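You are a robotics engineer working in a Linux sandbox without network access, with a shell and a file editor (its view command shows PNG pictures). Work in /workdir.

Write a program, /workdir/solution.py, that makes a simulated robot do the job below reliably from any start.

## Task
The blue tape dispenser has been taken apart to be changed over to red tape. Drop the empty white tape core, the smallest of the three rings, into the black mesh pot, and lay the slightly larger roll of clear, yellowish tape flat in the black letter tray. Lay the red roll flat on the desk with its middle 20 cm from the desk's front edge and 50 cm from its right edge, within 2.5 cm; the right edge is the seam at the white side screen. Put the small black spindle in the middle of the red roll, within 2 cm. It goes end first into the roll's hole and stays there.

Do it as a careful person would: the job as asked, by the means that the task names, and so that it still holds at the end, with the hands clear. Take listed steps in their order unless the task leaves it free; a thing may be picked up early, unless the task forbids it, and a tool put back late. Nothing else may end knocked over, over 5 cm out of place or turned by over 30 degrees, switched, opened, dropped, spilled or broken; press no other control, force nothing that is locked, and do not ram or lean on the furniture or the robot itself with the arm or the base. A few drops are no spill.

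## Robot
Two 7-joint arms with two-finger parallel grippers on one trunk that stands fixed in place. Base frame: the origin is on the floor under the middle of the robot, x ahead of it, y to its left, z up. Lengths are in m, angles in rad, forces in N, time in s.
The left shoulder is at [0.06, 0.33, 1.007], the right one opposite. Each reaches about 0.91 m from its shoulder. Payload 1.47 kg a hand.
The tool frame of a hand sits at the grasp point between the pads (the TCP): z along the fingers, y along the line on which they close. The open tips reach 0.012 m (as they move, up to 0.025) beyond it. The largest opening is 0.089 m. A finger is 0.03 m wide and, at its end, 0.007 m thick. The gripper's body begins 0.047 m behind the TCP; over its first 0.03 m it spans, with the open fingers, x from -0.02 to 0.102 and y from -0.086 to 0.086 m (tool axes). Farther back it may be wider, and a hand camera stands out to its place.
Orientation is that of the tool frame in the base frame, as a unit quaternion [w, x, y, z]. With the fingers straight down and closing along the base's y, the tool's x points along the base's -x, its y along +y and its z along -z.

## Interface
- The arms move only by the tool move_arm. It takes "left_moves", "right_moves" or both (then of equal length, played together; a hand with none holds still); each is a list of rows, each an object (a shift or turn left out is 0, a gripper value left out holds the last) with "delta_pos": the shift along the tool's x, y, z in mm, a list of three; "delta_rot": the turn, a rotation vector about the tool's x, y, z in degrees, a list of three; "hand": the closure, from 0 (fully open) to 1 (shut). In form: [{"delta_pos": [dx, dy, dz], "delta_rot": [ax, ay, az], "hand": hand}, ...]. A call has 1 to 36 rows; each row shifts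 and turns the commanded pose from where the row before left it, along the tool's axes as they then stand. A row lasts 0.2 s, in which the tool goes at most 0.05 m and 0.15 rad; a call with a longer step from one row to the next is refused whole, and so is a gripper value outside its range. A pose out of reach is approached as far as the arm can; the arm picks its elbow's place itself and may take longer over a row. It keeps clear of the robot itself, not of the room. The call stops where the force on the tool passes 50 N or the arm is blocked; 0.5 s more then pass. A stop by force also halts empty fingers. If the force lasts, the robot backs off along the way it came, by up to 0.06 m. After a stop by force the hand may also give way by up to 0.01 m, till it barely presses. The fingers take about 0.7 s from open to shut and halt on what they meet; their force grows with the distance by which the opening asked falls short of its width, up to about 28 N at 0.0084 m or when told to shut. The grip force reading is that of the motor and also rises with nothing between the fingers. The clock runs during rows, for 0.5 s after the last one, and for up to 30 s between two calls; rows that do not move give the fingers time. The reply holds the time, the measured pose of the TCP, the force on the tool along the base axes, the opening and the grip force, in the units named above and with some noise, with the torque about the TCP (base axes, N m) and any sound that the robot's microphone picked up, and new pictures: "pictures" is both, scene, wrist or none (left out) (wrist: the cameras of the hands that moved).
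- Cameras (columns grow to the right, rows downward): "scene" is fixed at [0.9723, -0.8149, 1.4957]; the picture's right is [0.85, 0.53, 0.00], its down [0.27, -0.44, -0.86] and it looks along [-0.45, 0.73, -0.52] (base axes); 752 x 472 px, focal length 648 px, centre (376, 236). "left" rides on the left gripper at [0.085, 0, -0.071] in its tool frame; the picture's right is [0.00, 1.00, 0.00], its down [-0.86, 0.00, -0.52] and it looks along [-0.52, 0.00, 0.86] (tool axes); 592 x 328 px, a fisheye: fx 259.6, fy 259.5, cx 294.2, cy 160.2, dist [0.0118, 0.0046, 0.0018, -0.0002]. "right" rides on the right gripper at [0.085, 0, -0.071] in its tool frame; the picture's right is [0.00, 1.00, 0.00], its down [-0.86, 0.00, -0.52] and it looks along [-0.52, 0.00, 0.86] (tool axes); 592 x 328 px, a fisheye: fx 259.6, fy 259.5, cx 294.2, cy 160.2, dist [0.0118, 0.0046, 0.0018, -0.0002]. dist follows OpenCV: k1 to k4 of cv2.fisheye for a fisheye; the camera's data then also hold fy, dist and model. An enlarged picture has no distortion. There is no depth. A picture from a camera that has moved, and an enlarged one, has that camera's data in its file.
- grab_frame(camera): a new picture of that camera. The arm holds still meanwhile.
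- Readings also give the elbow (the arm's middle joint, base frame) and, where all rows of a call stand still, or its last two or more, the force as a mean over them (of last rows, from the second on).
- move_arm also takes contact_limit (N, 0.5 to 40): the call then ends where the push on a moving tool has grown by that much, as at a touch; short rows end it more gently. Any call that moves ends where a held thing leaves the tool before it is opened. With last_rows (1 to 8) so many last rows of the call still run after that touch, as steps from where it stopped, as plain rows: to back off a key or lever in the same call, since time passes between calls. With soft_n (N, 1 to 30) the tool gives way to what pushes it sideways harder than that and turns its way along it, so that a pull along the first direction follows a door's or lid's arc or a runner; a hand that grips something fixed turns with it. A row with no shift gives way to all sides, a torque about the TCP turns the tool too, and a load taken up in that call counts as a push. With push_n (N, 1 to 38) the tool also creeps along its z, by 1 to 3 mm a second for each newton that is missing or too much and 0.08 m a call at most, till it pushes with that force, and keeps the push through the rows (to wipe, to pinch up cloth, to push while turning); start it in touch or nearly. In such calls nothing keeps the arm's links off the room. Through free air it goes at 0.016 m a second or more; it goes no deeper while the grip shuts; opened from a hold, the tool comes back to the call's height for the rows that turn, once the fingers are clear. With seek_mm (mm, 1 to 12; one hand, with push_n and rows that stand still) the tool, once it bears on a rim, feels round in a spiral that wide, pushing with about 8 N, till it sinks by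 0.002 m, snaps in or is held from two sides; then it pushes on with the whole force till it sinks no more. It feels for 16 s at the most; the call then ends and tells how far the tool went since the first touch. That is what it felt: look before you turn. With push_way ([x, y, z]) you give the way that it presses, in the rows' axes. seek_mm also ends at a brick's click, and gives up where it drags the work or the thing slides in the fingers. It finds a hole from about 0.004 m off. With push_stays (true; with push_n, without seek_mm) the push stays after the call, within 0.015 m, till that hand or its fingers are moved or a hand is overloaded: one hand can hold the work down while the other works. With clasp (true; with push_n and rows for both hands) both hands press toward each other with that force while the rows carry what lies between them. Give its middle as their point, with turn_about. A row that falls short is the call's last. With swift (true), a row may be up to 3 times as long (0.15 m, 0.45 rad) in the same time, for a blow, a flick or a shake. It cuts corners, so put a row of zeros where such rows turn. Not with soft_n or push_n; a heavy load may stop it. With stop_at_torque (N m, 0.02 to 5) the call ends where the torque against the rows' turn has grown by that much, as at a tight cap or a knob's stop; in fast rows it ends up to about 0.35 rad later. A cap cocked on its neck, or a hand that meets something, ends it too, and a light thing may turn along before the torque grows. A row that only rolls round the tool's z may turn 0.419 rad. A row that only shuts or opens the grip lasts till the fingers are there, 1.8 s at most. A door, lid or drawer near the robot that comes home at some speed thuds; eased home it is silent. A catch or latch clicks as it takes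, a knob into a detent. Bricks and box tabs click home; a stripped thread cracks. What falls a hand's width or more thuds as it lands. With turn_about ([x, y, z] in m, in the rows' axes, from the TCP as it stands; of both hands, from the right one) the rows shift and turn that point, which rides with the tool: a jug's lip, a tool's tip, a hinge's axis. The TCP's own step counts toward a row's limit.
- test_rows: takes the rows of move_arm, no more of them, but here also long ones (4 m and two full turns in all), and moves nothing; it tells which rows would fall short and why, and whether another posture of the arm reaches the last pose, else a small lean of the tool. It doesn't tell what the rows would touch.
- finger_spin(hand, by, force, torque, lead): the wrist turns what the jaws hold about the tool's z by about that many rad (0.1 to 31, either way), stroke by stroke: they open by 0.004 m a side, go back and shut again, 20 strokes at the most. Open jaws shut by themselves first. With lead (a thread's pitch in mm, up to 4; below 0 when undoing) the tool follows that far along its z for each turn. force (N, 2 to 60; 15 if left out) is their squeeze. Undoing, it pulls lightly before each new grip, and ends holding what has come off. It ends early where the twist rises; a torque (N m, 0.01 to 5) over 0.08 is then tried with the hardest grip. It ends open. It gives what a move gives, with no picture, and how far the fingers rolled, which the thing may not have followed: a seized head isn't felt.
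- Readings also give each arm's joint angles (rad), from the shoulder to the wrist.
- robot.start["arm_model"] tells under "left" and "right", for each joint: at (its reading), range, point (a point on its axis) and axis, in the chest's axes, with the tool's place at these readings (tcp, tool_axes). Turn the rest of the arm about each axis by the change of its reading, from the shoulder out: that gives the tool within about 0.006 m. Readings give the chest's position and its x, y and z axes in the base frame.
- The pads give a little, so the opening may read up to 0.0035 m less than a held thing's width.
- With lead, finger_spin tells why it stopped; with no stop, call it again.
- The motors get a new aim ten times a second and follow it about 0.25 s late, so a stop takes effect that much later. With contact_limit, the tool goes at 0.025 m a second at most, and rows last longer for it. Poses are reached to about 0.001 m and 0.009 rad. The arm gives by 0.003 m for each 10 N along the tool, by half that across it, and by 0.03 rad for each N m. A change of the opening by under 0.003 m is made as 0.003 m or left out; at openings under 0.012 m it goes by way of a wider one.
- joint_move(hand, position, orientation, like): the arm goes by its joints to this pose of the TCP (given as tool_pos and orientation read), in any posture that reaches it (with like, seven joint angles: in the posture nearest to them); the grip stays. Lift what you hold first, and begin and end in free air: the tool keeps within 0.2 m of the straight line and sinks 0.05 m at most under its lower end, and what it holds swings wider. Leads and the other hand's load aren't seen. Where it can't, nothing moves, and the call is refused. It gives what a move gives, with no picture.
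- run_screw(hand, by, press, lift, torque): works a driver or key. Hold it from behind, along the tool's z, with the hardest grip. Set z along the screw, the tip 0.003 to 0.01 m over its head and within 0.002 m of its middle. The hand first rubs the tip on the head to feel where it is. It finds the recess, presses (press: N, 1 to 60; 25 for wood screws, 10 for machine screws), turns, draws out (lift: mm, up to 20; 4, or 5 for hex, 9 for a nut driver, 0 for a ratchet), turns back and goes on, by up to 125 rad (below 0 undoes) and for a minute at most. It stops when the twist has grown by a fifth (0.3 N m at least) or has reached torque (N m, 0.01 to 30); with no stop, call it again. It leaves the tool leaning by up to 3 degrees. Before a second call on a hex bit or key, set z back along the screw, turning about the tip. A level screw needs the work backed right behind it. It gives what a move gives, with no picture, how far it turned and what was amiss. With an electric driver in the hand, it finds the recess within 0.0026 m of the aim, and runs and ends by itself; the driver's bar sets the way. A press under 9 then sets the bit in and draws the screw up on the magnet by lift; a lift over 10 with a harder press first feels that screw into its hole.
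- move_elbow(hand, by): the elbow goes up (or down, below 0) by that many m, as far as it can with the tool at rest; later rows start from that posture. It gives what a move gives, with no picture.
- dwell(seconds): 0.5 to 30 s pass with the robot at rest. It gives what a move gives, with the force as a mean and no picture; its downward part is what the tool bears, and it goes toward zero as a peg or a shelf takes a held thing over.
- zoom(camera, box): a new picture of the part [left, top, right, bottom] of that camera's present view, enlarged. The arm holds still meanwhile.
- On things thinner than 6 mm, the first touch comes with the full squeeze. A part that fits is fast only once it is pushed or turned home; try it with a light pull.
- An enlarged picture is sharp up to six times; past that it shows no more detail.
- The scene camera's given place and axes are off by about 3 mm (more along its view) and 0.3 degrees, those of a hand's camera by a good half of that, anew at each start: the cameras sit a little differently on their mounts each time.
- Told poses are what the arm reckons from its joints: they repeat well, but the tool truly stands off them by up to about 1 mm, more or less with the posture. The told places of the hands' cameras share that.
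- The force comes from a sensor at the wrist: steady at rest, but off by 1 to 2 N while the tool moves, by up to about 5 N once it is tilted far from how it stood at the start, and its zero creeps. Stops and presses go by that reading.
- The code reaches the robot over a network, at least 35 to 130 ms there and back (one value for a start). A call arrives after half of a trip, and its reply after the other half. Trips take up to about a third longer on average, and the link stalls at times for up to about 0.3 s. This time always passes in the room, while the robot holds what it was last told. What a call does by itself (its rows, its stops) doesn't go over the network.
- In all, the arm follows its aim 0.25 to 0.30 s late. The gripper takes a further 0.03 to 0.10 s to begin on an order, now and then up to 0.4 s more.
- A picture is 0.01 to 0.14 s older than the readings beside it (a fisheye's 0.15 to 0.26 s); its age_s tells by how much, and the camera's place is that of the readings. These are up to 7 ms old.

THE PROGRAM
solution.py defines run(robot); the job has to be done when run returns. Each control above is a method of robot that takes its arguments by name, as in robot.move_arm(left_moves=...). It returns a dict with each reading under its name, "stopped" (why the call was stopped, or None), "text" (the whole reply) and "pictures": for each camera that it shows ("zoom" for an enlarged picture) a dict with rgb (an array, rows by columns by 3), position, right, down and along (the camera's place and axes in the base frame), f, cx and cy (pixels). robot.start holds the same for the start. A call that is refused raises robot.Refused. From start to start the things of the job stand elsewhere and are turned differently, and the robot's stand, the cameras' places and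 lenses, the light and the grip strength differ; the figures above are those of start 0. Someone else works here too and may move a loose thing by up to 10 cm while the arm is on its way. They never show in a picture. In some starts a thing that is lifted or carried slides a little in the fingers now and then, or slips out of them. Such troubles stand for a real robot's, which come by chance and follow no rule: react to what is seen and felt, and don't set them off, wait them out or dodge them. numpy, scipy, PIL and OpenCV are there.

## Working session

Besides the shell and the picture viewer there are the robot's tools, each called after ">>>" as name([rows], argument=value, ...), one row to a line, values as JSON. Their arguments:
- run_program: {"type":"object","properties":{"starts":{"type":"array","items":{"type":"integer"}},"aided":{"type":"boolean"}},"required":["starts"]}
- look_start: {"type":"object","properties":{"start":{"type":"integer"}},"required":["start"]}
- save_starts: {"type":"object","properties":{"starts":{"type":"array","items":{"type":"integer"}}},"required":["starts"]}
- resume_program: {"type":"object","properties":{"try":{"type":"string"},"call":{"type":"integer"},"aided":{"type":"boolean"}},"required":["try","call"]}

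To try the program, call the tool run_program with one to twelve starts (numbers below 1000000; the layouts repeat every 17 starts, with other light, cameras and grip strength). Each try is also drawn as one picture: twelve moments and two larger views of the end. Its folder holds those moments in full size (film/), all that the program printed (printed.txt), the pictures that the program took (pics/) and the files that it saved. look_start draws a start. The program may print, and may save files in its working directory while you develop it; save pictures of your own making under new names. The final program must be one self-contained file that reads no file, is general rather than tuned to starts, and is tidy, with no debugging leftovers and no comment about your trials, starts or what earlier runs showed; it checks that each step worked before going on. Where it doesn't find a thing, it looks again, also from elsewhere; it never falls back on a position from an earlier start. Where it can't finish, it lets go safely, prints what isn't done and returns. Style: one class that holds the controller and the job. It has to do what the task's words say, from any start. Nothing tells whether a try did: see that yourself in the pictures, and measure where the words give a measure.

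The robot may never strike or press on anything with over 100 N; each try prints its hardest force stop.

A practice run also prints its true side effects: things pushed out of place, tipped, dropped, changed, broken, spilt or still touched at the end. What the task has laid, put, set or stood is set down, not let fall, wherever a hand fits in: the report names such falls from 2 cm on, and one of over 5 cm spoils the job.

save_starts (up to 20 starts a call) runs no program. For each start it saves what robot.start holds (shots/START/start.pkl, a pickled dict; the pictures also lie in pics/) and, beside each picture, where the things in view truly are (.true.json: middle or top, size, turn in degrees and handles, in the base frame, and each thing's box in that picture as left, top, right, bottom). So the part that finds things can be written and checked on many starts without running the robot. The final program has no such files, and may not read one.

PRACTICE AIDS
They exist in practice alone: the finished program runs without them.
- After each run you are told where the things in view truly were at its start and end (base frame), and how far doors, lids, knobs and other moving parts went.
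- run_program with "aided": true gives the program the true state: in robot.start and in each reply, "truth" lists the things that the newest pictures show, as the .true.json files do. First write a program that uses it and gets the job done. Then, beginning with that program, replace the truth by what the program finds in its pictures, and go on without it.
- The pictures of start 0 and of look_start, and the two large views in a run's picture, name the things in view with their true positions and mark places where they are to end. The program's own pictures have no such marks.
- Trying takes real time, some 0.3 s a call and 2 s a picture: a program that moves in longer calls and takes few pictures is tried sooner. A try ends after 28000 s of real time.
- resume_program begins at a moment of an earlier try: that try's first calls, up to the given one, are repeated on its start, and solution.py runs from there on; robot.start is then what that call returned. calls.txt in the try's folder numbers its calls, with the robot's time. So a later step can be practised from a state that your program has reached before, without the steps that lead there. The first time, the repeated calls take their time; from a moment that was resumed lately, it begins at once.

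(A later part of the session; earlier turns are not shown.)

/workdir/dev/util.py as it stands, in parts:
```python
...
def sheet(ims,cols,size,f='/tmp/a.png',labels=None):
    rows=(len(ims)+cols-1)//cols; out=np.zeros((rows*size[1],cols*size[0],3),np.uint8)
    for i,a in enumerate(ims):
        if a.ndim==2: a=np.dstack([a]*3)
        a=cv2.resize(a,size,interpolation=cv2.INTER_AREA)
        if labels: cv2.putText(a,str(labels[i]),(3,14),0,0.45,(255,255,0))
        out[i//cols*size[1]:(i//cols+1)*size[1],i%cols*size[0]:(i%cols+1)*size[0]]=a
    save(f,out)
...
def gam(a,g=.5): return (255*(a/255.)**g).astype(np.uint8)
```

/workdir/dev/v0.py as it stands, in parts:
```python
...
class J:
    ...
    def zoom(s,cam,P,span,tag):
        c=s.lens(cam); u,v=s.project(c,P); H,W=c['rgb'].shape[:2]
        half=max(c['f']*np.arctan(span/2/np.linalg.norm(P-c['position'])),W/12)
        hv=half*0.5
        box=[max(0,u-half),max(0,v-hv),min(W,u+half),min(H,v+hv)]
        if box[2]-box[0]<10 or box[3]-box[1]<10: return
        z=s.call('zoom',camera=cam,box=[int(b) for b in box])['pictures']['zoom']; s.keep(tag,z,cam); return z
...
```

```bash
cd /workdir; echo ------; cat dev/debug.py; echo ------; cat dev/fault.py; echo -----; cat dev/mkmodes.py; echo ----; cat dev/off.py; echo ----; cat dev/util.py; ls dev; cat /tmp/tr.sh
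```

```text
------


# ======== development wrapper (not part of the final program) ========
import json, time
NAMES={'core':'empty tape core','clear':'clear tape roll','red':'red marking tape','spindle':'tape spindle','pot':'pen pot','tray':'letter tray','dispenser':'tape dispenser','eraser':'eraser','desk':'middle desk'}
class Abort(BaseException): pass
class Dev(TapeChangeover):
    def __init__(s,robot):
        s.log=[]; s.T={}; s.n=0; s.t0=time.time(); s.f=open('trace.txt','w'); s.tag=''
        super().__init__(robot); s.note(robot.start)
    def say(s,*a): print('%.0f'%s.state['t'],*a,file=s.f,flush=True)
    def note(s,r):
        for t in r.get('truth') or []: s.T[t['name']]=t
    def call(s,control,**kw):
        s.n+=1
        if s.n>MAXCALLS or time.time()-s.t0>MAXTIME: raise Abort()
        try: r=super().call(control,**kw)
        except s.robot.Refused as e:
            s.say('REFUSED',control,str(e)[:200]); raise
        s.note(r)
        if r.get('stopped'): s.say('  stopped',s.n,str(r['stopped'])[:150])
        for line in r['text'].split('\n'):
            if 'sound' in line or 'heard' in line: s.say('  SOUND',line[:150])
        return r
    def develop(s,picture,hand):
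        d={k:(v.tolist() if isinstance(v,np.ndarray) else v) for k,v in picture.items() if k!='rgb'}
        import sys
        tag='/'.join(sys._getframe(i).f_code.co_name for i in(2,3))
        d.update(tag=tag,hand=hand,truth={k:s.T[v] for k,v in NAMES.items() if v in s.T},tool=s.frame(hand)[0].tolist(),R=s.frame(hand)[1].tolist(),gap=s.gap(hand),shift=s.shifts[hand].tolist(),t=s.state['t'],n=s.n,
                 places={k.split()[0]:v.tolist() for k,v in s.places.items()},world=[None if v is None else np.array(v).tolist() for v in(s.front,s.seam,s.tray,s.pot)])
        s.log.append(d); json.dump(s.log,open('log.json','w'))
        return super().develop(picture,hand)
def short(v):
    if isinstance(v,np.ndarray): return str(np.round(v,4).tolist())
    if isinstance(v,(float,np.floating)): return '%.4f'%v
    if isinstance(v,(list,tuple)): return '('+' '.join(short(x) for x in v[:5])+')'
    if isinstance(v,dict): return 'view' if 'rgb' in v else '{'+' '.join(k+':'+short(x) for k,x in v.items())+'}'
    return 'fn' if callable(v) else str(v)
def traced(name):
    f=getattr(TapeChangeover,name)
    def g(s,*a,**k):
        quiet=name.startswith('find_') and sys._getframe(1).f_code.co_name.startswith(('<','survey')) and name in('find_rings','find_spindles')
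        try: r=f(s,*a,**k)
        except RuntimeError as e:
            s.say(name,'RAISED',e); raise
        if not quiet: s.say('#%d p%d'%(s.n,len(s.log)),name,short([x for x in a if not isinstance(x,(dict,list))]),'->',short(r))
        if name=='survey': s.say('   ',short(s.places),short(s.spindle_axis),short(s.shifts))
        if name in('take','push_home','carry','touch_down'):
            h=r[0] if name=='take' else a[0]; s.say('    gap',s.gap(h),short(s.pose(h)),s.state[h+'_contact_force'],s.state[h+'_joint angles'])
        return r
    setattr(Dev,name,g)
import sys
for n in 'survey find_tray find_pot find_seam find_front find_rings find_spindles find_held_spindle find_spindle_in_roll take carry touch_down look_at seat_pose push_home put_back do_step note_pot pot_stays look_into_pot'.split():
    if hasattr(TapeChangeover,n): traced(n)
MAXCALLS,MAXTIME=700,1500
def run(robot):
    try: Dev(robot).run()
    except Abort: print('ABORTED by guard')
------

# ======== fault injection (development only): which fault is chosen by the core's true start place ========
class Fault(Dev):
    fired=False; mode=None
    def drop_at(s,hand,name,inside,end,share,extra,gap):
        start=s.pose(hand); mid=start+(np.array(end)-start)*share; mid[3:]=start[3:]; mid[2]=max(start[2],end[2])+extra+(.055 if name==CLEAR else 0)
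        s.go(hand,s.raised(start,mid[2]-start[2]),mid,step=0.02)
        s.say('FAULT drop',name,short(mid)); s.jaws(hand,gap); s.jaws(hand,0.0)
    def carry(s,hand,name,inside,end,into=()):
        m=s.mode
        if not s.fired and m[0]=='drop' and m[1]==name.split()[0]:
            s.fired=True
            if len(m)>4:
                p=s.pose(hand); s.go(hand,s.raised(p,.04)); p=s.pose(hand); p[4]+=m[4]; s.go(hand,p)
            s.drop_at(hand,name,inside,end,m[2],m[3],WIDTH[name]+0.006)
        if not s.fired and m[0]=='tip' and m[1]==name.split()[0]:
            s.fired=True; p=s.pose(hand); s.go(hand,s.raised(p,.04)); mid=p[:3]+s.axes(p)@inside
            q=s.pose_holding(mid+[*m[3],.03],inside,p[3],p[4]+m[2]); s.go(hand,q); s.move(hand,s.raised(q,-.04),step=.004,contact_limit=2)
            s.say('FAULT tip',short(s.pose(hand))); s.jaws(hand,WIDTH[name]+.008); s.move(hand,s.raised(s.pose(hand),.04)); s.jaws(hand,0.0)
        return super().carry(hand,name,inside,end,into)
    def seat_pose(s,hand,inside):
        seat,inside=super().seat_pose(hand,inside)
        if not s.fired and s.mode[0] in('offset','offsetpush'):
            s.fired=True; s.say('FAULT offset'); seat=seat+np.array([*s.mode[1],0,0,0,0]); s.lie=s.mode[0]=='offsetpush'
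        return seat,inside
    lie=False
    def touch_down(s,hand,pose):
        h=super().touch_down(hand,pose)
        if s.lie: s.lie=False; return 0.005
        if not s.fired and s.mode[0]=='ribs' and s.carried[1]=='spindle':
            s.fired=True; s.say('FAULT ribs')
            s.call('move_arm',**{hand+'_moves':[{'delta_pos':[0,0,0]}]*5},push_n=s.mode[1],push_way=(s.frame(hand)[1].T@-UP).tolist()); return 0.0072
        return h
    def push_home(s,hand,seat):
        if not s.fired and s.mode[0]=='letgo':
            s.fired=True; s.say('FAULT letgo'); s.jaws(hand,.032); s.release(hand,'spindle'); raise RuntimeError('fault')
        return super().push_home(hand,seat)
    def survey(s,shift):
        super().survey(shift)
        if not s.fired and s.mode[0]=='belief':
            s.fired=True; d=np.array([*s.mode[2],0]); n=s.mode[1]; s.say('FAULT belief')
            if n=='pot': s.pot=s.pot+d[:2]
            elif n=='tray': s.tray=s.tray+d
            else: n=[k for k in s.places if k.startswith(n)][0]; s.places[n]=s.places[n]+d
def run(robot):
    j=Fault(robot); core=np.array([t['centre'][:2] for t in robot.start['truth'] if t['name']=='pen pot'][0])
    j.mode=min(MODES,key=lambda m:np.linalg.norm(core-m[0]))[1]; print('mode',j.mode)
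    try: j.run()
    except Abort: print('ABORTED by guard')
-----
import sys,json
# usage: modes.py "{start: mode}"
D=eval(sys.argv[1]); out=[]
for st,m in D.items():
    p=[t['centre'][:2] for t in json.load(open(f'/workdir/shots/{st%17}/pics/000_scene.true.json'))['things'] if t['name']=='pen pot'][0]
    out.append((p,m))
open('/workdir/dev/modes.py','w').write('MODES=%r\n'%out); print(list(D))
----
import sys,types,pickle,time,importlib
sys.path.insert(0,'/workdir/dev')
from util import *
from scipy.spatial.transform import Rotation
src=''.join(open('/workdir/dev/'+f).read() for f in ['p1_head.py','p2_see.py','p3_act.py'] if glob.glob('/workdir/dev/'+f))
M=types.ModuleType('M'); exec(compile(src,'solution','exec'),M.__dict__)
class FR: start=pickle.load(open('/workdir/shots/0/start.pkl','rb'))
def job(): return M.TapeChangeover(FR)
def setstate(j,l):
    h=l['hand']; x,y,z,w=Rotation.from_matrix(l['R']).as_quat()
    j.state.update({h+'_tool_pos':l['tool'],h+'_orientation':[w,x,y,z],h+'_finger_gap':l['gap']})
def view(j,l):
    setstate(j,l); return j.develop(cam(l),l['hand'])
def tr(l,n): t=l['truth'][n]; return np.array(t.get('centre',t.get('top')))
def surveyviews(j,L):
    W,T=[view(j,l) for l in [l for l in L if l['tag']=='wide'][:8]],[view(j,l) for l in [l for l in L if l['tag']=='tile'][:8]]
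    j.calibrate('left',W[:4],T[:4]); j.calibrate('right',W[4:],T[4:])
    return W,T
def caljob(d):
    f='/tmp/cal_'+d.split('/')[-1]+'.pkl'; j=job(); L=runpics(d)
    if not glob.glob(f): surveyviews(j,L); pickle.dump(j.shifts,open(f,'wb'))
    j.shifts=pickle.load(open(f,'rb')); return j,L
def draw(j,v,edges,g=.5,k=1):
    im=cv2.resize(gam(v['rgb'],g),None,fx=k,fy=k,interpolation=cv2.INTER_CUBIC)
    for P,_,_ in edges:
        for u in (j.project(v,P)+.5)*k-.5: cv2.circle(im,(int(round(u[0])),int(round(u[1]))),1,(0,255,0),-1)
    return im
def world(j,l):
    desk=tr(l,'desk'); j.front=(desk[0]-.29,0); j.seam=desk[1]-.54; j.tray=np.array([*tr(l,'tray')[:2],np.radians(l['truth']['tray']['yaw'])]); j.pot=tr(l,'pot')[:2]
np.set_printoptions(precision=2,suppress=True,linewidth=170)
LONG={'empty tape core':'core','clear tape roll':'clear','red marking tape':'red','tape spindle':'spindle','pen pot':'pot','letter tray':'tray','tape dispenser':'dispenser','eraser':'eraser','middle desk':'desk'}
def layout(d):
    n=int(d.split('start')[-1])%17; th={}
    for c in ['scene','left','right']:
        for t in json.load(open(f'/workdir/shots/{n}/pics/000_{c}.true.json'))['things']:
            if t['name'] in LONG: th.setdefault(LONG[t['name']],np.array(t.get('centre',t.get('top'))))
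    return th
def ownjob(d):
    """job with the world and the camera shifts that an unaided run found"""
    L=runpics(d); j=job(); l=[l for l in L if l['world'][1] is not None][0]
    j.front,j.seam,j.tray,j.pot=[np.array(w) for w in l['world']]
    j.shifts={x['hand']:np.array(x['shift']) for x in L}
    return j,L
OWN=sorted(glob.glob('/workdir/runs/011_*')+glob.glob('/workdir/runs/012_*'))
----
import json,cv2,numpy as np,sys
sys.path.insert(0,'/workdir/dev')
from base import *
def load(f):
    c=json.load(open(f.replace('.png','.json')))
    c={k:(np.array(v) if isinstance(v,list) else v) for k,v in c.items()}
    c['rgb']=cv2.imread(f)[...,::-1].copy()
    return c
def ortho(c,x0,x1,y0,y1,z,res):
    X,Y=np.meshgrid(np.arange(x0,x1,res),np.arange(y0,y1,res),indexing='ij')
    P=np.stack([X,Y,np.full_like(X,z)],-1)
    uv=proj(c,P).astype(np.float32)
    return cv2.remap(c['rgb'],uv[...,0],uv[...,1],cv2.INTER_LINEAR)
def save(f,im): cv2.imwrite(f,im[...,::-1] if im.ndim==3 else im)
import glob
def runpics(d):
    log=json.load(open(d+'/log.json')); fs=[f for f in sorted(glob.glob(d+'/pics/*.png'),key=lambda f:int(f.split('/')[-1].split('_')[0])) if not f.split('/')[-1].startswith('000')]
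    assert len(fs)==len(log),(len(fs),len(log))
    for l,f in zip(log,fs): l['file']=f
    return log
def cam(l):
    c={k:(np.array(v) if isinstance(v,list) and k!='world' else v) for k,v in l.items()}
    c['rgb']=cv2.imread(l['file'])[...,::-1].copy(); return c
def sheet(ims,cols,size,f='/tmp/a.png',labels=None):
    rows=(len(ims)+cols-1)//cols; out=np.zeros((rows*size[1],cols*size[0],3),np.uint8)
    for i,a in enumerate(ims):
        if a.ndim==2: a=np.dstack([a]*3)
        a=cv2.resize(a,size,interpolation=cv2.INTER_AREA)
        if labels: cv2.putText(a,str(labels[i]),(3,14),0,0.45,(255,255,0))
        out[i//cols*size[1]:(i//cols+1)*size[1],i%cols*size[0]:(i%cols+1)*size[0]]=a
    save(f,out)
RUNS=['runs/005_start0']+sorted(glob.glob('/workdir/runs/009_*'))+sorted(glob.glob('/workdir/runs/010_*'))
def gam(a,g=.5): return (255*(a/255.)**g).astype(np.uint8)
base.py
build.sh
debug.py
fault.py
gv.py
keep
mkmodes.py
modes.py
off.py
p1_head.py
p2_see.py
p3_act.py
util.py
v0.py
#!/bin/bash
grep -v "gap \|find_front\|find_seam\|stopped .*as much as was asked" $1/trace.txt | sed 's/((0.0000 0.0150) (0.0000 0.0105) (0.4500 0.0146) (1.5708 0.0118))//' | cut -c1-${2:-190}
```

```bash
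cd /workdir; cat > solution.py <<'E'
def run(robot):
    print(robot.start["text"])
    print(list(robot.start.keys()), list(robot.start.get("pictures",{}).keys()))
    r=robot.grab_frame(camera="left"); r=robot.grab_frame(camera="scene")
    r=robot.dwell(seconds=1.0); print(r["text"])
    r=robot.grab_frame(camera="left")
E
```

```text
(no output)
```

>>> resume_program(try="runs/019_start6016", call=59)

```text
start 6016: the program ran to its end; ended at 99 s after 4 calls; force stops 0; side effects: tape roll end is still touched; picture: runs/020_start6016/film.png
truly, at the start (base frame, m): empty tape core middle [0.475, 0.007, 0.756], turned -82.0 degrees; pen pot middle [0.551, 0.272, 0.799], turned 170.0 degrees; clear tape roll middle [0.801, -0.072, 0.756], turned -90.0 degrees; letter tray middle [0.64, -0.25, 0.782], turned -90.0 degrees; red marking tape middle [0.437, 0.295, 0.756], turned 49.0 degrees; middle desk top [0.69, 0.08, 0.75], turned -90.0 degrees; tape spindle middle [0.43, 0.128, 0.765], turned 122.0 degrees; eraser middle [0.54, 0.48, 0.756], turned -90.0 degrees
truly, at the end (base frame, m): empty tape core middle [0.549, 0.273, 0.76], turned -53.0 degrees; pen pot middle [0.551, 0.272, 0.799], turned 170.0 degrees; clear tape roll middle [0.808, -0.105, 0.757], turned -164.0 degrees; letter tray middle [0.64, -0.25, 0.782], turned -90.0 degrees; red marking tape middle [0.437, 0.295, 0.756], turned 49.0 degrees; middle desk top [0.69, 0.08, 0.75], turned -90.0 degrees; tape spindle middle [0.43, 0.128, 0.765], turned 122.0 degrees; tape dispenser middle [0.812, 0.087, 0.776], turned -90.0 degrees; cable flap middle [1.06, -0.05, 0.767], turned to 27.0 degrees (shut 0.0, open 100.0); mains plug middle [1.022, 0.025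, 0.65], turned -90.0 degrees; socket switch middle [1.022, -0.132, 0.649], turned to 9.0 degrees (shut -9.0, open 9.0); network cable middle [0.961, 0.165, 0.745]; stapler arm middle [0.531, -0.651, 0.791], turned to -0.0 degrees (shut 0.0, open 9.0); stapler middle [0.53, -0.65, 0.766], turned -20.0 degrees; mains cord middle [1.019, 0.276, 0.746]; desk number sign middle [1.167, -0.092, 0.965], turned -90.0 degrees
truly, parts that move: stapler arm turns from 0 (shut) to 9 (open) degrees: -0 at the start, -0 to -0 on the way, -0 at the end; front right aerial turns from 0 (shut) to -75 (open) degrees: -16.2 at the start, -16.2 to -16.2 on the way, -16.2 at the end; right aerial turns from 0 (shut) to -75 (open) degrees: -5.1 at the start, -5.1 to -5.1 on the way, -5.1 at the end; left aerial turns from 0 (shut) to -75 (open) degrees: -11.8 at the start, -11.8 to -11.8 on the way, -11.8 at the end; cable flap turns from 0 (shut) to 100 (open) degrees: 27 at the start, 27 to 27 on the way, 27 at the end; socket switch turns from -9 (shut) to 9 (open) degrees: 9 at the start, 9 to 9 on the way, 9 at the end
t: 97.0
left_tool_pos: [0.7931, -0.0603, 0.7796]
left_orientation: [0.199, 0.798, -0.443, 0.357]
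left_contact_force: [-0.2, -0.1, 0.0]
left_mean force: [-0.26, -0.02, 0.1]
left_wrist_torque: [0.03, -0.03, 0.04]
left_finger_gap: 0.0005
left_grip_force: 14.9
left_joint angles: [0.211, 1.292, 0.471, 0.932, 0.379, 0.339, -1.133]
left_elbow: [0.343, 0.2449, 1.0429]
right_tool_pos: [0.3606, -0.5197, 1.08]
right_orientation: [-0.001, 0.989, -0.001, 0.149]
right_contact_force: [-0.4, -0.2, 0.0]
right_mean force: [-0.34, -0.23, 0.0]
right_wrist_torque: [0.03, -0.01, 0.01]
right_finger_gap: 0.0888
right_grip_force: 0.0
right_joint angles: [-0.602, -0.625, -0.056, 2.351, 0.161, 1.178, -0.693]
right_elbow: [-0.0479, -0.2601, 1.2749]
left joints allow a turn about the tool's z of: [2.443, -4.363]
chest position: [0.0, -0.0001, 1.0068]
chest axes: [[1.0, 0.0, 0.0], [0.0, 1.0, 0.0], [0.0, 0.0, 1.0]]
['stopped', 'text', 't', 'left_tool_pos', 'left_orientation', 'left_contact_force', 'left_mean force', 'left_wrist_torque', 'left_finger_gap', 'left_grip_force', 'left_joint angles', 'left_elbow', 'right_tool_pos', 'right_orientation', 'right_contact_force', 'right_mean force', 'right_wrist_torque', 'right_finger_gap', 'right_grip_force', 'right_joint angles', 'right_elbow', "left joints allow a turn about the tool's z of", 'chest position', 'chest axes', 'pictures', 'arm_model'] []
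t: 98.8
left_tool_pos: [0.7931, -0.0603, 0.7796]
left_orientation: [0.199, 0.798, -0.443, 0.357]
left_contact_force: [-0.3, 0.0, 0.0]
left_mean force: [-0.26, -0.08, -0.02]
left_wrist_torque: [0.02, -0.04, 0.05]
left_finger_gap: 0.0005
left_grip_force: 14.4
left_joint angles: [0.211, 1.292, 0.471, 0.932, 0.379, 0.339, -1.133]
left_elbow: [0.343, 0.2449, 1.0429]
right_tool_pos: [0.3605, -0.5197, 1.08]
right_orientation: [-0.001, 0.989, -0.001, 0.149]
right_contact_force: [-0.4, -0.3, 0.1]
right_mean force: [-0.34, -0.22, -0.02]
right_wrist_torque: [0.04, -0.03, 0.01]
right_finger_gap: 0.0888
right_grip_force: 0.0
right_joint angles: [-0.602, -0.625, -0.056, 2.351, 0.161, 1.178, -0.693]
right_elbow: [-0.0479, -0.2601, 1.2749]
chest position: [0.0, -0.0001, 1.0068]
chest axes: [[1.0, 0.0, 0.0], [0.0, 1.0, 0.0], [0.0, 0.0, 1.0]]
```

```bash
cd /workdir; ls runs/020_start6016/pics; cat runs/020_start6016/calls.txt | tail -12; python3 - <<'E'
import sys; sys.path.insert(0,'dev')
from util import *
fs=['runs/019_start6016/pics/065_zoom.png','runs/019_start6016/pics/069_zoom.png']+sorted(glob.glob('runs/020_start6016/pics/*left.png'))[-1:]+sorted(glob.glob('runs/020_start6016/pics/*scene.png'))[-1:]
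print(fs)
sheet([gam(cv2.imread(f)[...,::-1],.6) for f in fs],2,(750,520))
E
```

```text
075_left.json
075_left.png
076_scene.json
076_scene.png
078_left.json
078_left.png
52 84.1 s move_arm
53 84.2 s zoom
54 85.4 s move_arm
55 90.2 s move_arm
56 90.3 s zoom
57 94.2 s move_arm
58 95.4 s move_arm
59 97.0 s move_arm
60 97.1 s grab_frame
61 97.2 s grab_frame
62 98.8 s dwell
63 98.9 s grab_frame
['runs/019_start6016/pics/065_zoom.png', 'runs/019_start6016/pics/069_zoom.png', 'runs/020_start6016/pics/078_left.png', 'runs/020_start6016/pics/076_scene.png']
```

View /tmp/a.png

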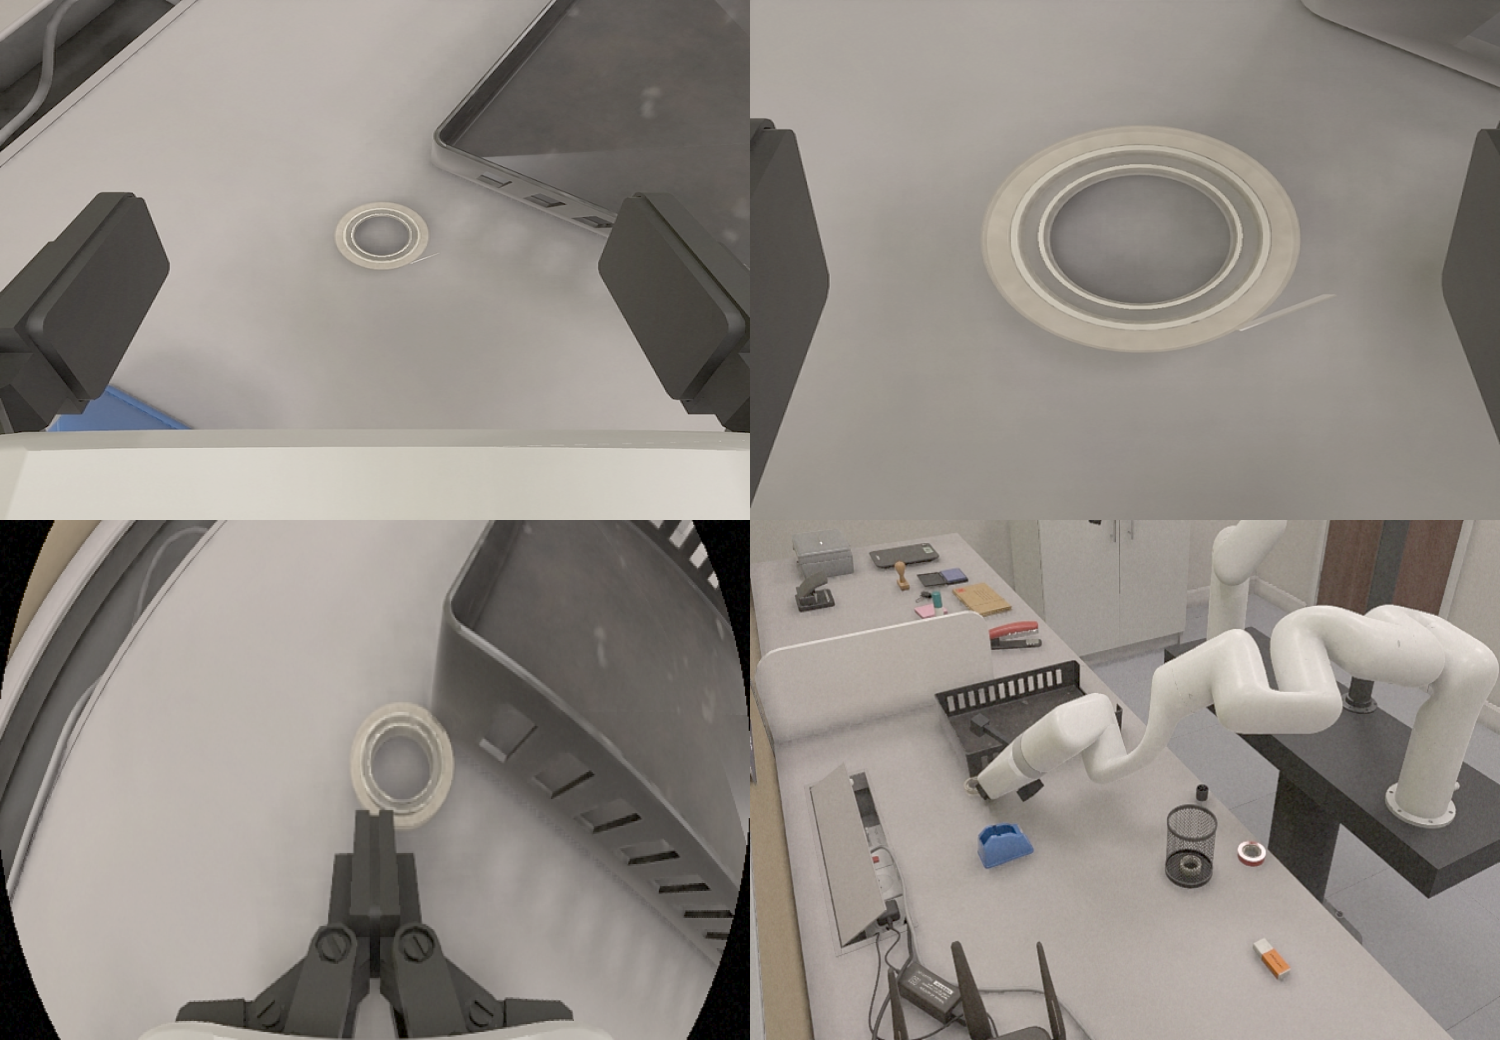

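>>> resume_program(try="runs/019_start6016", call=58)

```text
start 6016: the program ran to its end; ended at 97 s after 4 calls; force stops 0; side effects: none; picture: runs/021_start6016/film.png
truly, at the start (base frame, m): empty tape core middle [0.475, 0.007, 0.756], turned -82.0 degrees; pen pot middle [0.551, 0.272, 0.799], turned 170.0 degrees; clear tape roll middle [0.801, -0.072, 0.756], turned -90.0 degrees; letter tray middle [0.64, -0.25, 0.782], turned -90.0 degrees; red marking tape middle [0.437, 0.295, 0.756], turned 49.0 degrees; middle desk top [0.69, 0.08, 0.75], turned -90.0 degrees; tape spindle middle [0.43, 0.128, 0.765], turned 122.0 degrees; eraser middle [0.54, 0.48, 0.756], turned -90.0 degrees
truly, at the end (base frame, m): empty tape core middle [0.549, 0.273, 0.76], turned -53.0 degrees; pen pot middle [0.551, 0.272, 0.799], turned 170.0 degrees; clear tape roll middle [0.801, -0.072, 0.756], turned -90.0 degrees; letter tray middle [0.64, -0.25, 0.782], turned -90.0 degrees; red marking tape middle [0.437, 0.295, 0.756], turned 49.0 degrees; middle desk top [0.69, 0.08, 0.75], turned -90.0 degrees; tape spindle middle [0.43, 0.128, 0.765], turned 122.0 degrees; tape end middle [0.777, -0.071, 0.756], slid to 0.0 (shut 0.0, open 0.09); tape dispenser middle [0.812, 0.087, 0.776], turned -90.0 degrees; cable flap middle [1.06, -0.05, 0.767], turned to 27.0 degrees (shut 0.0, open 100.0); mains plug middle [1.022, 0.025, 0.65], turned -90.0 degrees; socket switch middle [1.022, -0.132, 0.649], turned to 9.0 degrees (shut -9.0, open 9.0); network cable middle [0.961, 0.165, 0.745]; stapler arm middle [0.531, -0.651, 0.791], turned to -0.0 degrees (shut 0.0, open 9.0); stapler middle [0.53, -0.65, 0.766], turned -20.0 degrees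; mains cord middle [1.019, 0.276, 0.746]
truly, parts that move: stapler arm turns from 0 (shut) to 9 (open) degrees: -0 at the start, -0 to -0 on the way, -0 at the end; front right aerial turns from 0 (shut) to -75 (open) degrees: -16.2 at the start, -16.2 to -16.2 on the way, -16.2 at the end; right aerial turns from 0 (shut) to -75 (open) degrees: -5.1 at the start, -5.1 to -5.1 on the way, -5.1 at the end; left aerial turns from 0 (shut) to -75 (open) degrees: -11.8 at the start, -11.8 to -11.8 on the way, -11.8 at the end; cable flap turns from 0 (shut) to 100 (open) degrees: 27 at the start, 27 to 27 on the way, 27 at the end; socket switch turns from -9 (shut) to 9 (open) degrees: 9 at the start, 9 to 9 on the way, 9 at the end; tape end slides from 0 (shut) to 90 (open) mm: 0 at the start, 0 to 0 on the way, 0 at the end
t: 95.4
left_tool_pos: [0.7926, -0.0604, 0.7791]
left_orientation: [0.199, 0.798, -0.443, 0.356]
left_contact_force: [-0.3, -0.1, -0.1]
left_mean force: [-0.18, 0.03, -0.03]
left_wrist_torque: [0.01, -0.05, 0.04]
left_finger_gap: 0.0596
left_grip_force: 0.0
left_joint angles: [0.211, 1.292, 0.471, 0.934, 0.379, 0.339, -1.133]
left_elbow: [0.343, 0.2449, 1.0429]
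right_tool_pos: [0.3606, -0.5196, 1.08]
right_orientation: [-0.001, 0.989, -0.001, 0.149]
right_contact_force: [-0.3, -0.4, 0.0]
right_mean force: [-0.33, -0.24, -0.01]
right_wrist_torque: [0.05, -0.02, 0.01]
right_finger_gap: 0.0888
right_grip_force: 0.0
right_joint angles: [-0.602, -0.625, -0.056, 2.351, 0.161, 1.178, -0.693]
right_elbow: [-0.0479, -0.2601, 1.2749]
left joints allow a turn about the tool's z of: [2.443, -4.363]
chest position: [0.0, -0.0001, 1.0068]
chest axes: [[1.0, 0.0, 0.0], [0.0, 1.0, 0.0], [0.0, 0.0, 1.0]]
['stopped', 'text', 't', 'left_tool_pos', 'left_orientation', 'left_contact_force', 'left_mean force', 'left_wrist_torque', 'left_finger_gap', 'left_grip_force', 'left_joint angles', 'left_elbow', 'right_tool_pos', 'right_orientation', 'right_contact_force', 'right_mean force', 'right_wrist_torque', 'right_finger_gap', 'right_grip_force', 'right_joint angles', 'right_elbow', "left joints allow a turn about the tool's z of", 'chest position', 'chest axes', 'pictures', 'arm_model'] []
t: 97.2
left_tool_pos: [0.7928, -0.0603, 0.7792]
left_orientation: [0.199, 0.798, -0.443, 0.356]
left_contact_force: [-0.3, 0.0, -0.1]
left_mean force: [-0.25, -0.02, -0.09]
left_wrist_torque: [0.01, -0.04, 0.04]
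left_finger_gap: 0.0596
left_grip_force: 0.1
left_joint angles: [0.211, 1.292, 0.471, 0.934, 0.379, 0.339, -1.133]
left_elbow: [0.343, 0.2449, 1.0429]
right_tool_pos: [0.3606, -0.5197, 1.08]
right_orientation: [-0.001, 0.989, -0.001, 0.149]
right_contact_force: [-0.4, -0.2, 0.0]
right_mean force: [-0.35, -0.23, 0.0]
right_wrist_torque: [0.03, -0.03, 0.01]
right_finger_gap: 0.0888
right_grip_force: 0.0
right_joint angles: [-0.602, -0.625, -0.056, 2.351, 0.161, 1.178, -0.693]
right_elbow: [-0.0479, -0.2601, 1.2749]
chest position: [0.0, -0.0001, 1.0068]
chest axes: [[1.0, 0.0, 0.0], [0.0, 1.0, 0.0], [0.0, 0.0, 1.0]]
```

```bash
cd /workdir; cat > solution.py <<'E'
def run(robot):
    robot.zoom(camera="left",box=[194,90,394,260])
    for g in (0.053,0.049,0.045,0.041,0.037,0.0):
        r=robot.move_arm(left_moves=[{"hand":1-g/0.089}]); print(g,r["left_finger_gap"],r["left_grip_force"],r["left_contact_force"],r["stopped"])
        robot.dwell(seconds=0.5)
        robot.zoom(camera="left",box=[194,90,394,260])
E
```

```text
(no output)
```

>>> resume_program(try="runs/019_start6016", call=58)

```text
start 6016: the program ran to its end; ended at 109 s after 19 calls; force stops 0; side effects: tape roll is still touched; tape roll end is still touched; picture: runs/022_start6016/film.png
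truly, at the start (base frame, m): empty tape core middle [0.475, 0.007, 0.756], turned -82.0 degrees; pen pot middle [0.551, 0.272, 0.799], turned 170.0 degrees; clear tape roll middle [0.801, -0.072, 0.756], turned -90.0 degrees; letter tray middle [0.64, -0.25, 0.782], turned -90.0 degrees; red marking tape middle [0.437, 0.295, 0.756], turned 49.0 degrees; middle desk top [0.69, 0.08, 0.75], turned -90.0 degrees; tape spindle middle [0.43, 0.128, 0.765], turned 122.0 degrees; eraser middle [0.54, 0.48, 0.756], turned -90.0 degrees
truly, at the end (base frame, m): empty tape core middle [0.549, 0.273, 0.76], turned -53.0 degrees; pen pot middle [0.551, 0.272, 0.799], turned 170.0 degrees; clear tape roll middle [0.802, -0.072, 0.756], turned -92.0 degrees; letter tray middle [0.64, -0.25, 0.782], turned -90.0 degrees; red marking tape middle [0.437, 0.295, 0.756], turned 49.0 degrees; middle desk top [0.69, 0.08, 0.75], turned -90.0 degrees; tape spindle middle [0.43, 0.128, 0.765], turned 122.0 degrees; tape end middle [0.779, -0.07, 0.756], slid to -0.0 (shut 0.0, open 0.09); tape dispenser middle [0.812, 0.087, 0.776], turned -90.0 degrees; cable flap middle [1.06, -0.05, 0.767], turned to 27.0 degrees (shut 0.0, open 100.0); mains plug middle [1.022, 0.025, 0.65], turned -90.0 degrees; socket switch middle [1.022, -0.132, 0.649], turned to 9.0 degrees (shut -9.0, open 9.0); network cable middle [0.961, 0.165, 0.745]; stapler arm middle [0.531, -0.651, 0.791], turned to -0.0 degrees (shut 0.0, open 9.0); stapler middle [0.53, -0.65, 0.766], turned -20.0 degrees; mains cord middle [1.019, 0.276, 0.746]
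truly, parts that move: tape end slides from 0 (shut) to 90 (open) mm: 0 at the start, 0 to 0 on the way, -0 at the end; cable flap turns from 0 (shut) to 100 (open) degrees: 27 at the start, 27 to 27 on the way, 27 at the end; socket switch turns from -9 (shut) to 9 (open) degrees: 9 at the start, 9 to 9 on the way, 9 at the end; stapler arm turns from 0 (shut) to 9 (open) degrees: -0 at the start, -0 to -0 on the way, -0 at the end
0.053 0.0529 0.1 [-0.3, -0.1, -0.1] None
0.049 0.0488 0.1 [-0.4, 0.0, -0.1] None
0.045 0.0453 0.2 [-0.2, -0.1, -0.1] None
0.041 0.0449 9.5 [-0.2, -0.1, 0.3] None
0.037 0.0449 19.5 [-0.3, -0.1, 0.2] None
0.0 0.0449 19.4 [-0.2, 0.1, 0.1] None
```

```bash
cd /workdir; python3 - <<'E'
import sys; sys.path.insert(0,'dev')
from util import *
fs=sorted(glob.glob('runs/022_start6016/pics/*zoom.png'))[-7:]
print(fs)
sheet([gam(cv2.imread(f)[...,::-1],.6) for f in fs],4,(400,340))
E
```

```text
['runs/022_start6016/pics/074_zoom.png', 'runs/022_start6016/pics/077_zoom.png', 'runs/022_start6016/pics/081_zoom.png', 'runs/022_start6016/pics/084_zoom.png', 'runs/022_start6016/pics/087_zoom.png', 'runs/022_start6016/pics/091_zoom.png', 'runs/022_start6016/pics/094_zoom.png']
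```

View /tmp/a.png

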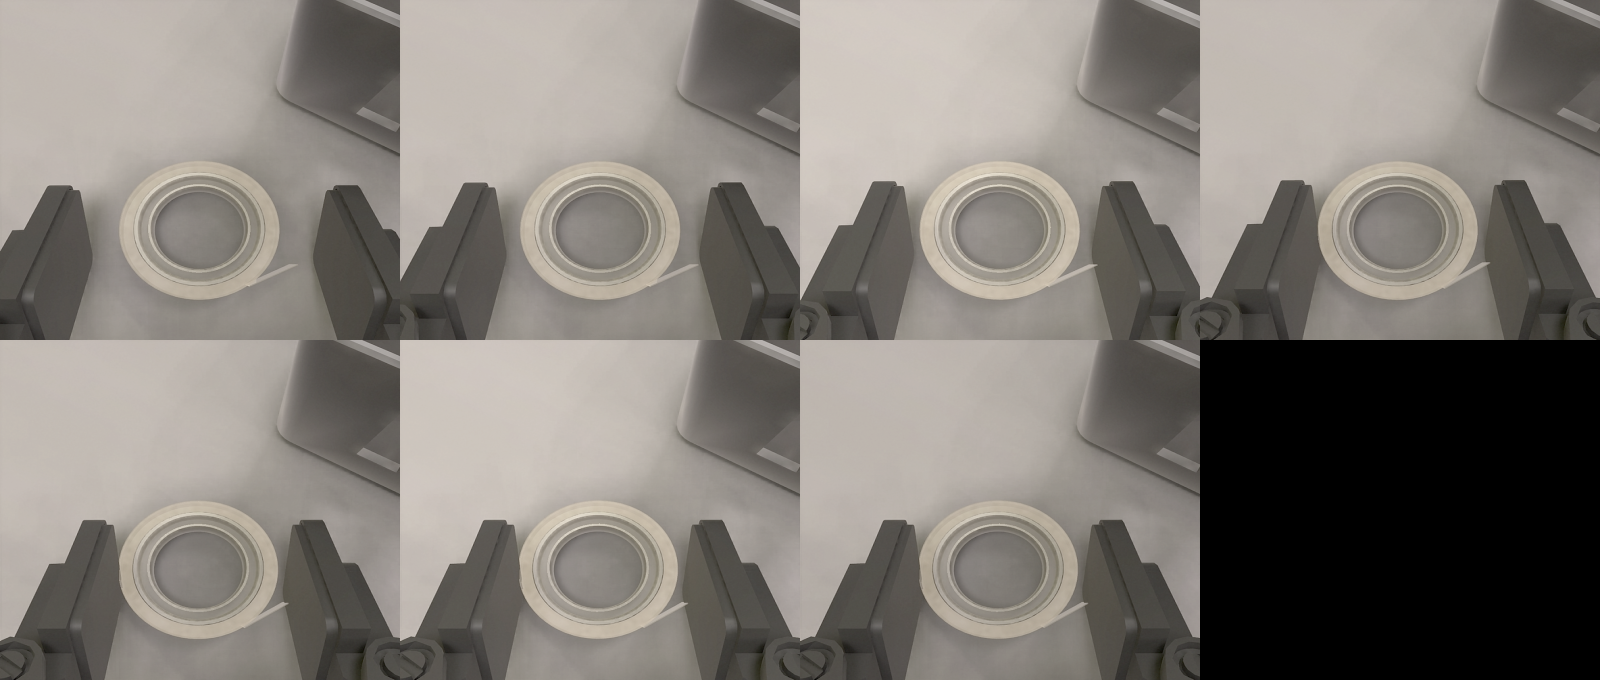

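```bash
cd /workdir; cp dev/keep/v4.py solution.py
for d in runs/011_* runs/012_* runs/015_* runs/017_*; do s=${d##*start}; echo -n "$((s%17)) $s "; grep -A1 " take (clear" $d/trace.txt | head -2 | tr '\n' ' ' | sed 's/.*-> (\(left\|right\).*gap/\1/' | cut -c1-90; echo; done | grep . | sort -n
```

```text
0 2006 right 0.0424 [0.7981, -0.0722, 0.7792, 0.3431, 0.4196, -0.0094] [-0.2, 0.3, 0.0] [0.328, 1
1 2007 right 0.0424 [0.7988, -0.1226, 0.7792, 0.273, 0.4208, -0.0009] [-0.2, 0.1, 0.0] [0.269, 1.
1 4999 right 0.0424 [0.7981, -0.1238, 0.7797, 0.2734, 0.4205, -0.003] [-0.4, 0.1, 0.0] [0.265, 1.
2 2008 right 0.0423 [0.7481, -0.0732, 0.7788, 0.3594, 0.2857, 0.0011] [-0.2, 0.3, 0.1] [0.349, 0.
3 2009 right 0.0425 [0.7988, -0.0271, 0.7807, 0.9169, 0.5592, -0.0026] [1.3, 0.1, 1.2] [0.208, 1.
3 5001 right 0.042 [0.7985, -0.0256, 0.7798, 0.7396, 0.5602, 0.0046] [0.2, 0.1, 0.0] [0.246, 1.12
4 2010 right 0.0424 [0.7987, -0.0728, 0.7792, 0.3408, 0.4212, 0.0011] [-0.2, 0.9, 0.3] [0.323, 1.
5 2011 right 0.0424 [0.8, -0.0732, 0.7796, 0.3401, 0.4222, -0.0051] [0.2, -0.2, 0.3] [0.326, 1.08
5 4000 right 0.0425 [0.7991, -0.0728, 0.78, 0.3307, 0.4186, -0.0004] [0.9, 0.0, 0.1] [0.323, 1.08
5 5003 right 0.0425 [0.7991, -0.0728, 0.7801, 0.334, 0.4172, 0.0033] [0.1, 0.7, -0.6] [0.319, 1.0
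5 5020 right 0.0423 [0.799, -0.0734, 0.7793, 0.326, 0.4144, 0.0012] [0.1, -0.3, -0.7] [0.328, 1.0
5 5037 right 0.0424 [0.7978, -0.0733, 0.7795, 0.3324, 0.4188, 0.0012] [0.0, -0.1, 0.2] [0.325, 1.
5 5054 right 0.0424 [0.7995, -0.0732, 0.7795, 0.3345, 0.4188, 0.0008] [0.1, -0.1, 0.1] [0.325, 1.
5 5071 right 0.0425 [0.7994, -0.0735, 0.7801, 0.3438, 0.4205, -0.0036] [0.2, -1.3, 0.1] [0.323, 1
5 5088 right 0.0424 [0.7987, -0.0723, 0.78, 0.3294, 0.4115, -0.0052] [0.2, -0.2, -0.7] [0.332, 1.
6 2012 right 0.0423 [0.7999, -0.0739, 0.7797, 0.3406, 0.4128, 0.0005] [-0.2, 0.3, 0.3] [0.321, 1.
6 4001 right 0.042 [0.798, -0.0717, 0.7794, 0.1569, 0.4206, 0.0034] [-0.2, 0.1, 0.5] [0.377, 1.08
7 2013 right 0.042 [0.7956, -0.1186, 0.7806, -0.7736, 0.6968, 0.0042] [0.6, -0.5, 1.7] [0.611, 1.
7 4002 right 0.0419 [0.7945, -0.1146, 0.7799, -0.7744, 0.7016, 0.0041] [0.4, -0.5, 0.2] [0.618, 1
8 2014 right 0.0425 [0.7984, -0.0717, 0.779, 0.3359, 0.4132, 0.0035] [-0.7, -0.2, 0.1] [0.326, 1.
8 4003 right 0.0425 [0.7984, -0.0732, 0.7794, 0.3319, 0.4192, 0.0033] [0.0, 0.0, -0.2] [0.325, 1.
9 2015 right 0.0423 [0.7484, -0.1227, 0.7767, 0.2994, 0.1322, 0.0044] [-0.1, -0.1, 0.1] [0.278, 1
9 4004 right 0.0424 [0.7483, -0.1233, 0.7773, 0.2921, 0.1429, -0.0048] [-0.2, 0.0, -0.1] [0.279, 
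9 5007 right 0.0425 [0.7477, -0.1239, 0.7772, 0.2957, 0.1316, 0.0006] [-0.2, 0.1, -0.6] [0.281, 1
10 4005 right 0.0421 [0.7985, -0.0248, 0.7806, 0.7479, 0.5532, -0.004] [0.5, 0.4, 2.6] [0.257, 1.1
11 2000 left 0.0419 [0.7935, -0.0114, 0.7789, -0.9613, 0.8386, -0.0093] [0.5, 0.4, -0.3] [0.08, 1.
11 4006 left 0.0425 [0.7924, -0.0115, 0.779, -0.9676, 0.8373, 0.0003] [-0.3, 0.4, 0.3] [0.086, 1.2
12 2001 right 0.0425 [0.748, -0.0223, 0.779, 0.0727, 0.277, -0.0] [-0.1, 0.0, -0.3] [0.469, 1.068,
12 4007 right 0.0424 [0.7471, -0.0219, 0.7792, 0.068, 0.2752, 0.0047] [-0.1, -0.2, 0.1] [0.471, 1.
13 2002 right 0.042 [0.7956, -0.1173, 0.7806, -0.7751, 0.6986, 0.0008] [-0.1, -0.6, -0.5] [0.613, 
13 4008 right 0.0421 [0.793, -0.1126, 0.7783, -0.7672, 0.8423, -0.007] [-0.1, -0.2, -0.2] [0.696, 
14 2003 right 0.0424 [0.7484, -0.0724, 0.7784, 0.3575, 0.2796, 0.0005] [0.1, 0.4, 0.0] [0.342, 0.9
14 4009 right 0.0424 [0.7481, -0.0735, 0.7788, 0.3575, 0.2796, 0.0005] [0.0, -0.3, 0.2] [0.344, 0.
15 2004 left 0.0448 [0.7929, -0.061, 0.7792, -1.0208, 0.8359, 0.0034] [0.5, 1.6, 3.2] [0.22, 1.292
15 4010 left 0.0448 [0.7943, -0.061, 0.7793, -1.015, 0.8376, -0.0011] [0.6, 1.4, 0.4] [0.22, 1.299
15 5013 left 0.0448 [0.7946, -0.0612, 0.7797, -1.02, 0.8384, -0.0008] [-0.6, -0.7, 0.1] [0.222, 1.
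16 2005 right 0.0425 [0.7986, -0.0722, 0.7796, 0.3333, 0.4228, -0.0017] [-0.3, 0.5, -0.2] [0.325, 
16 4011 right 0.0423 [0.7994, -0.0734, 0.7794, 0.3261, 0.421, 0.0022] [0.2, -0.4, 0.2] [0.318, 1.0
```

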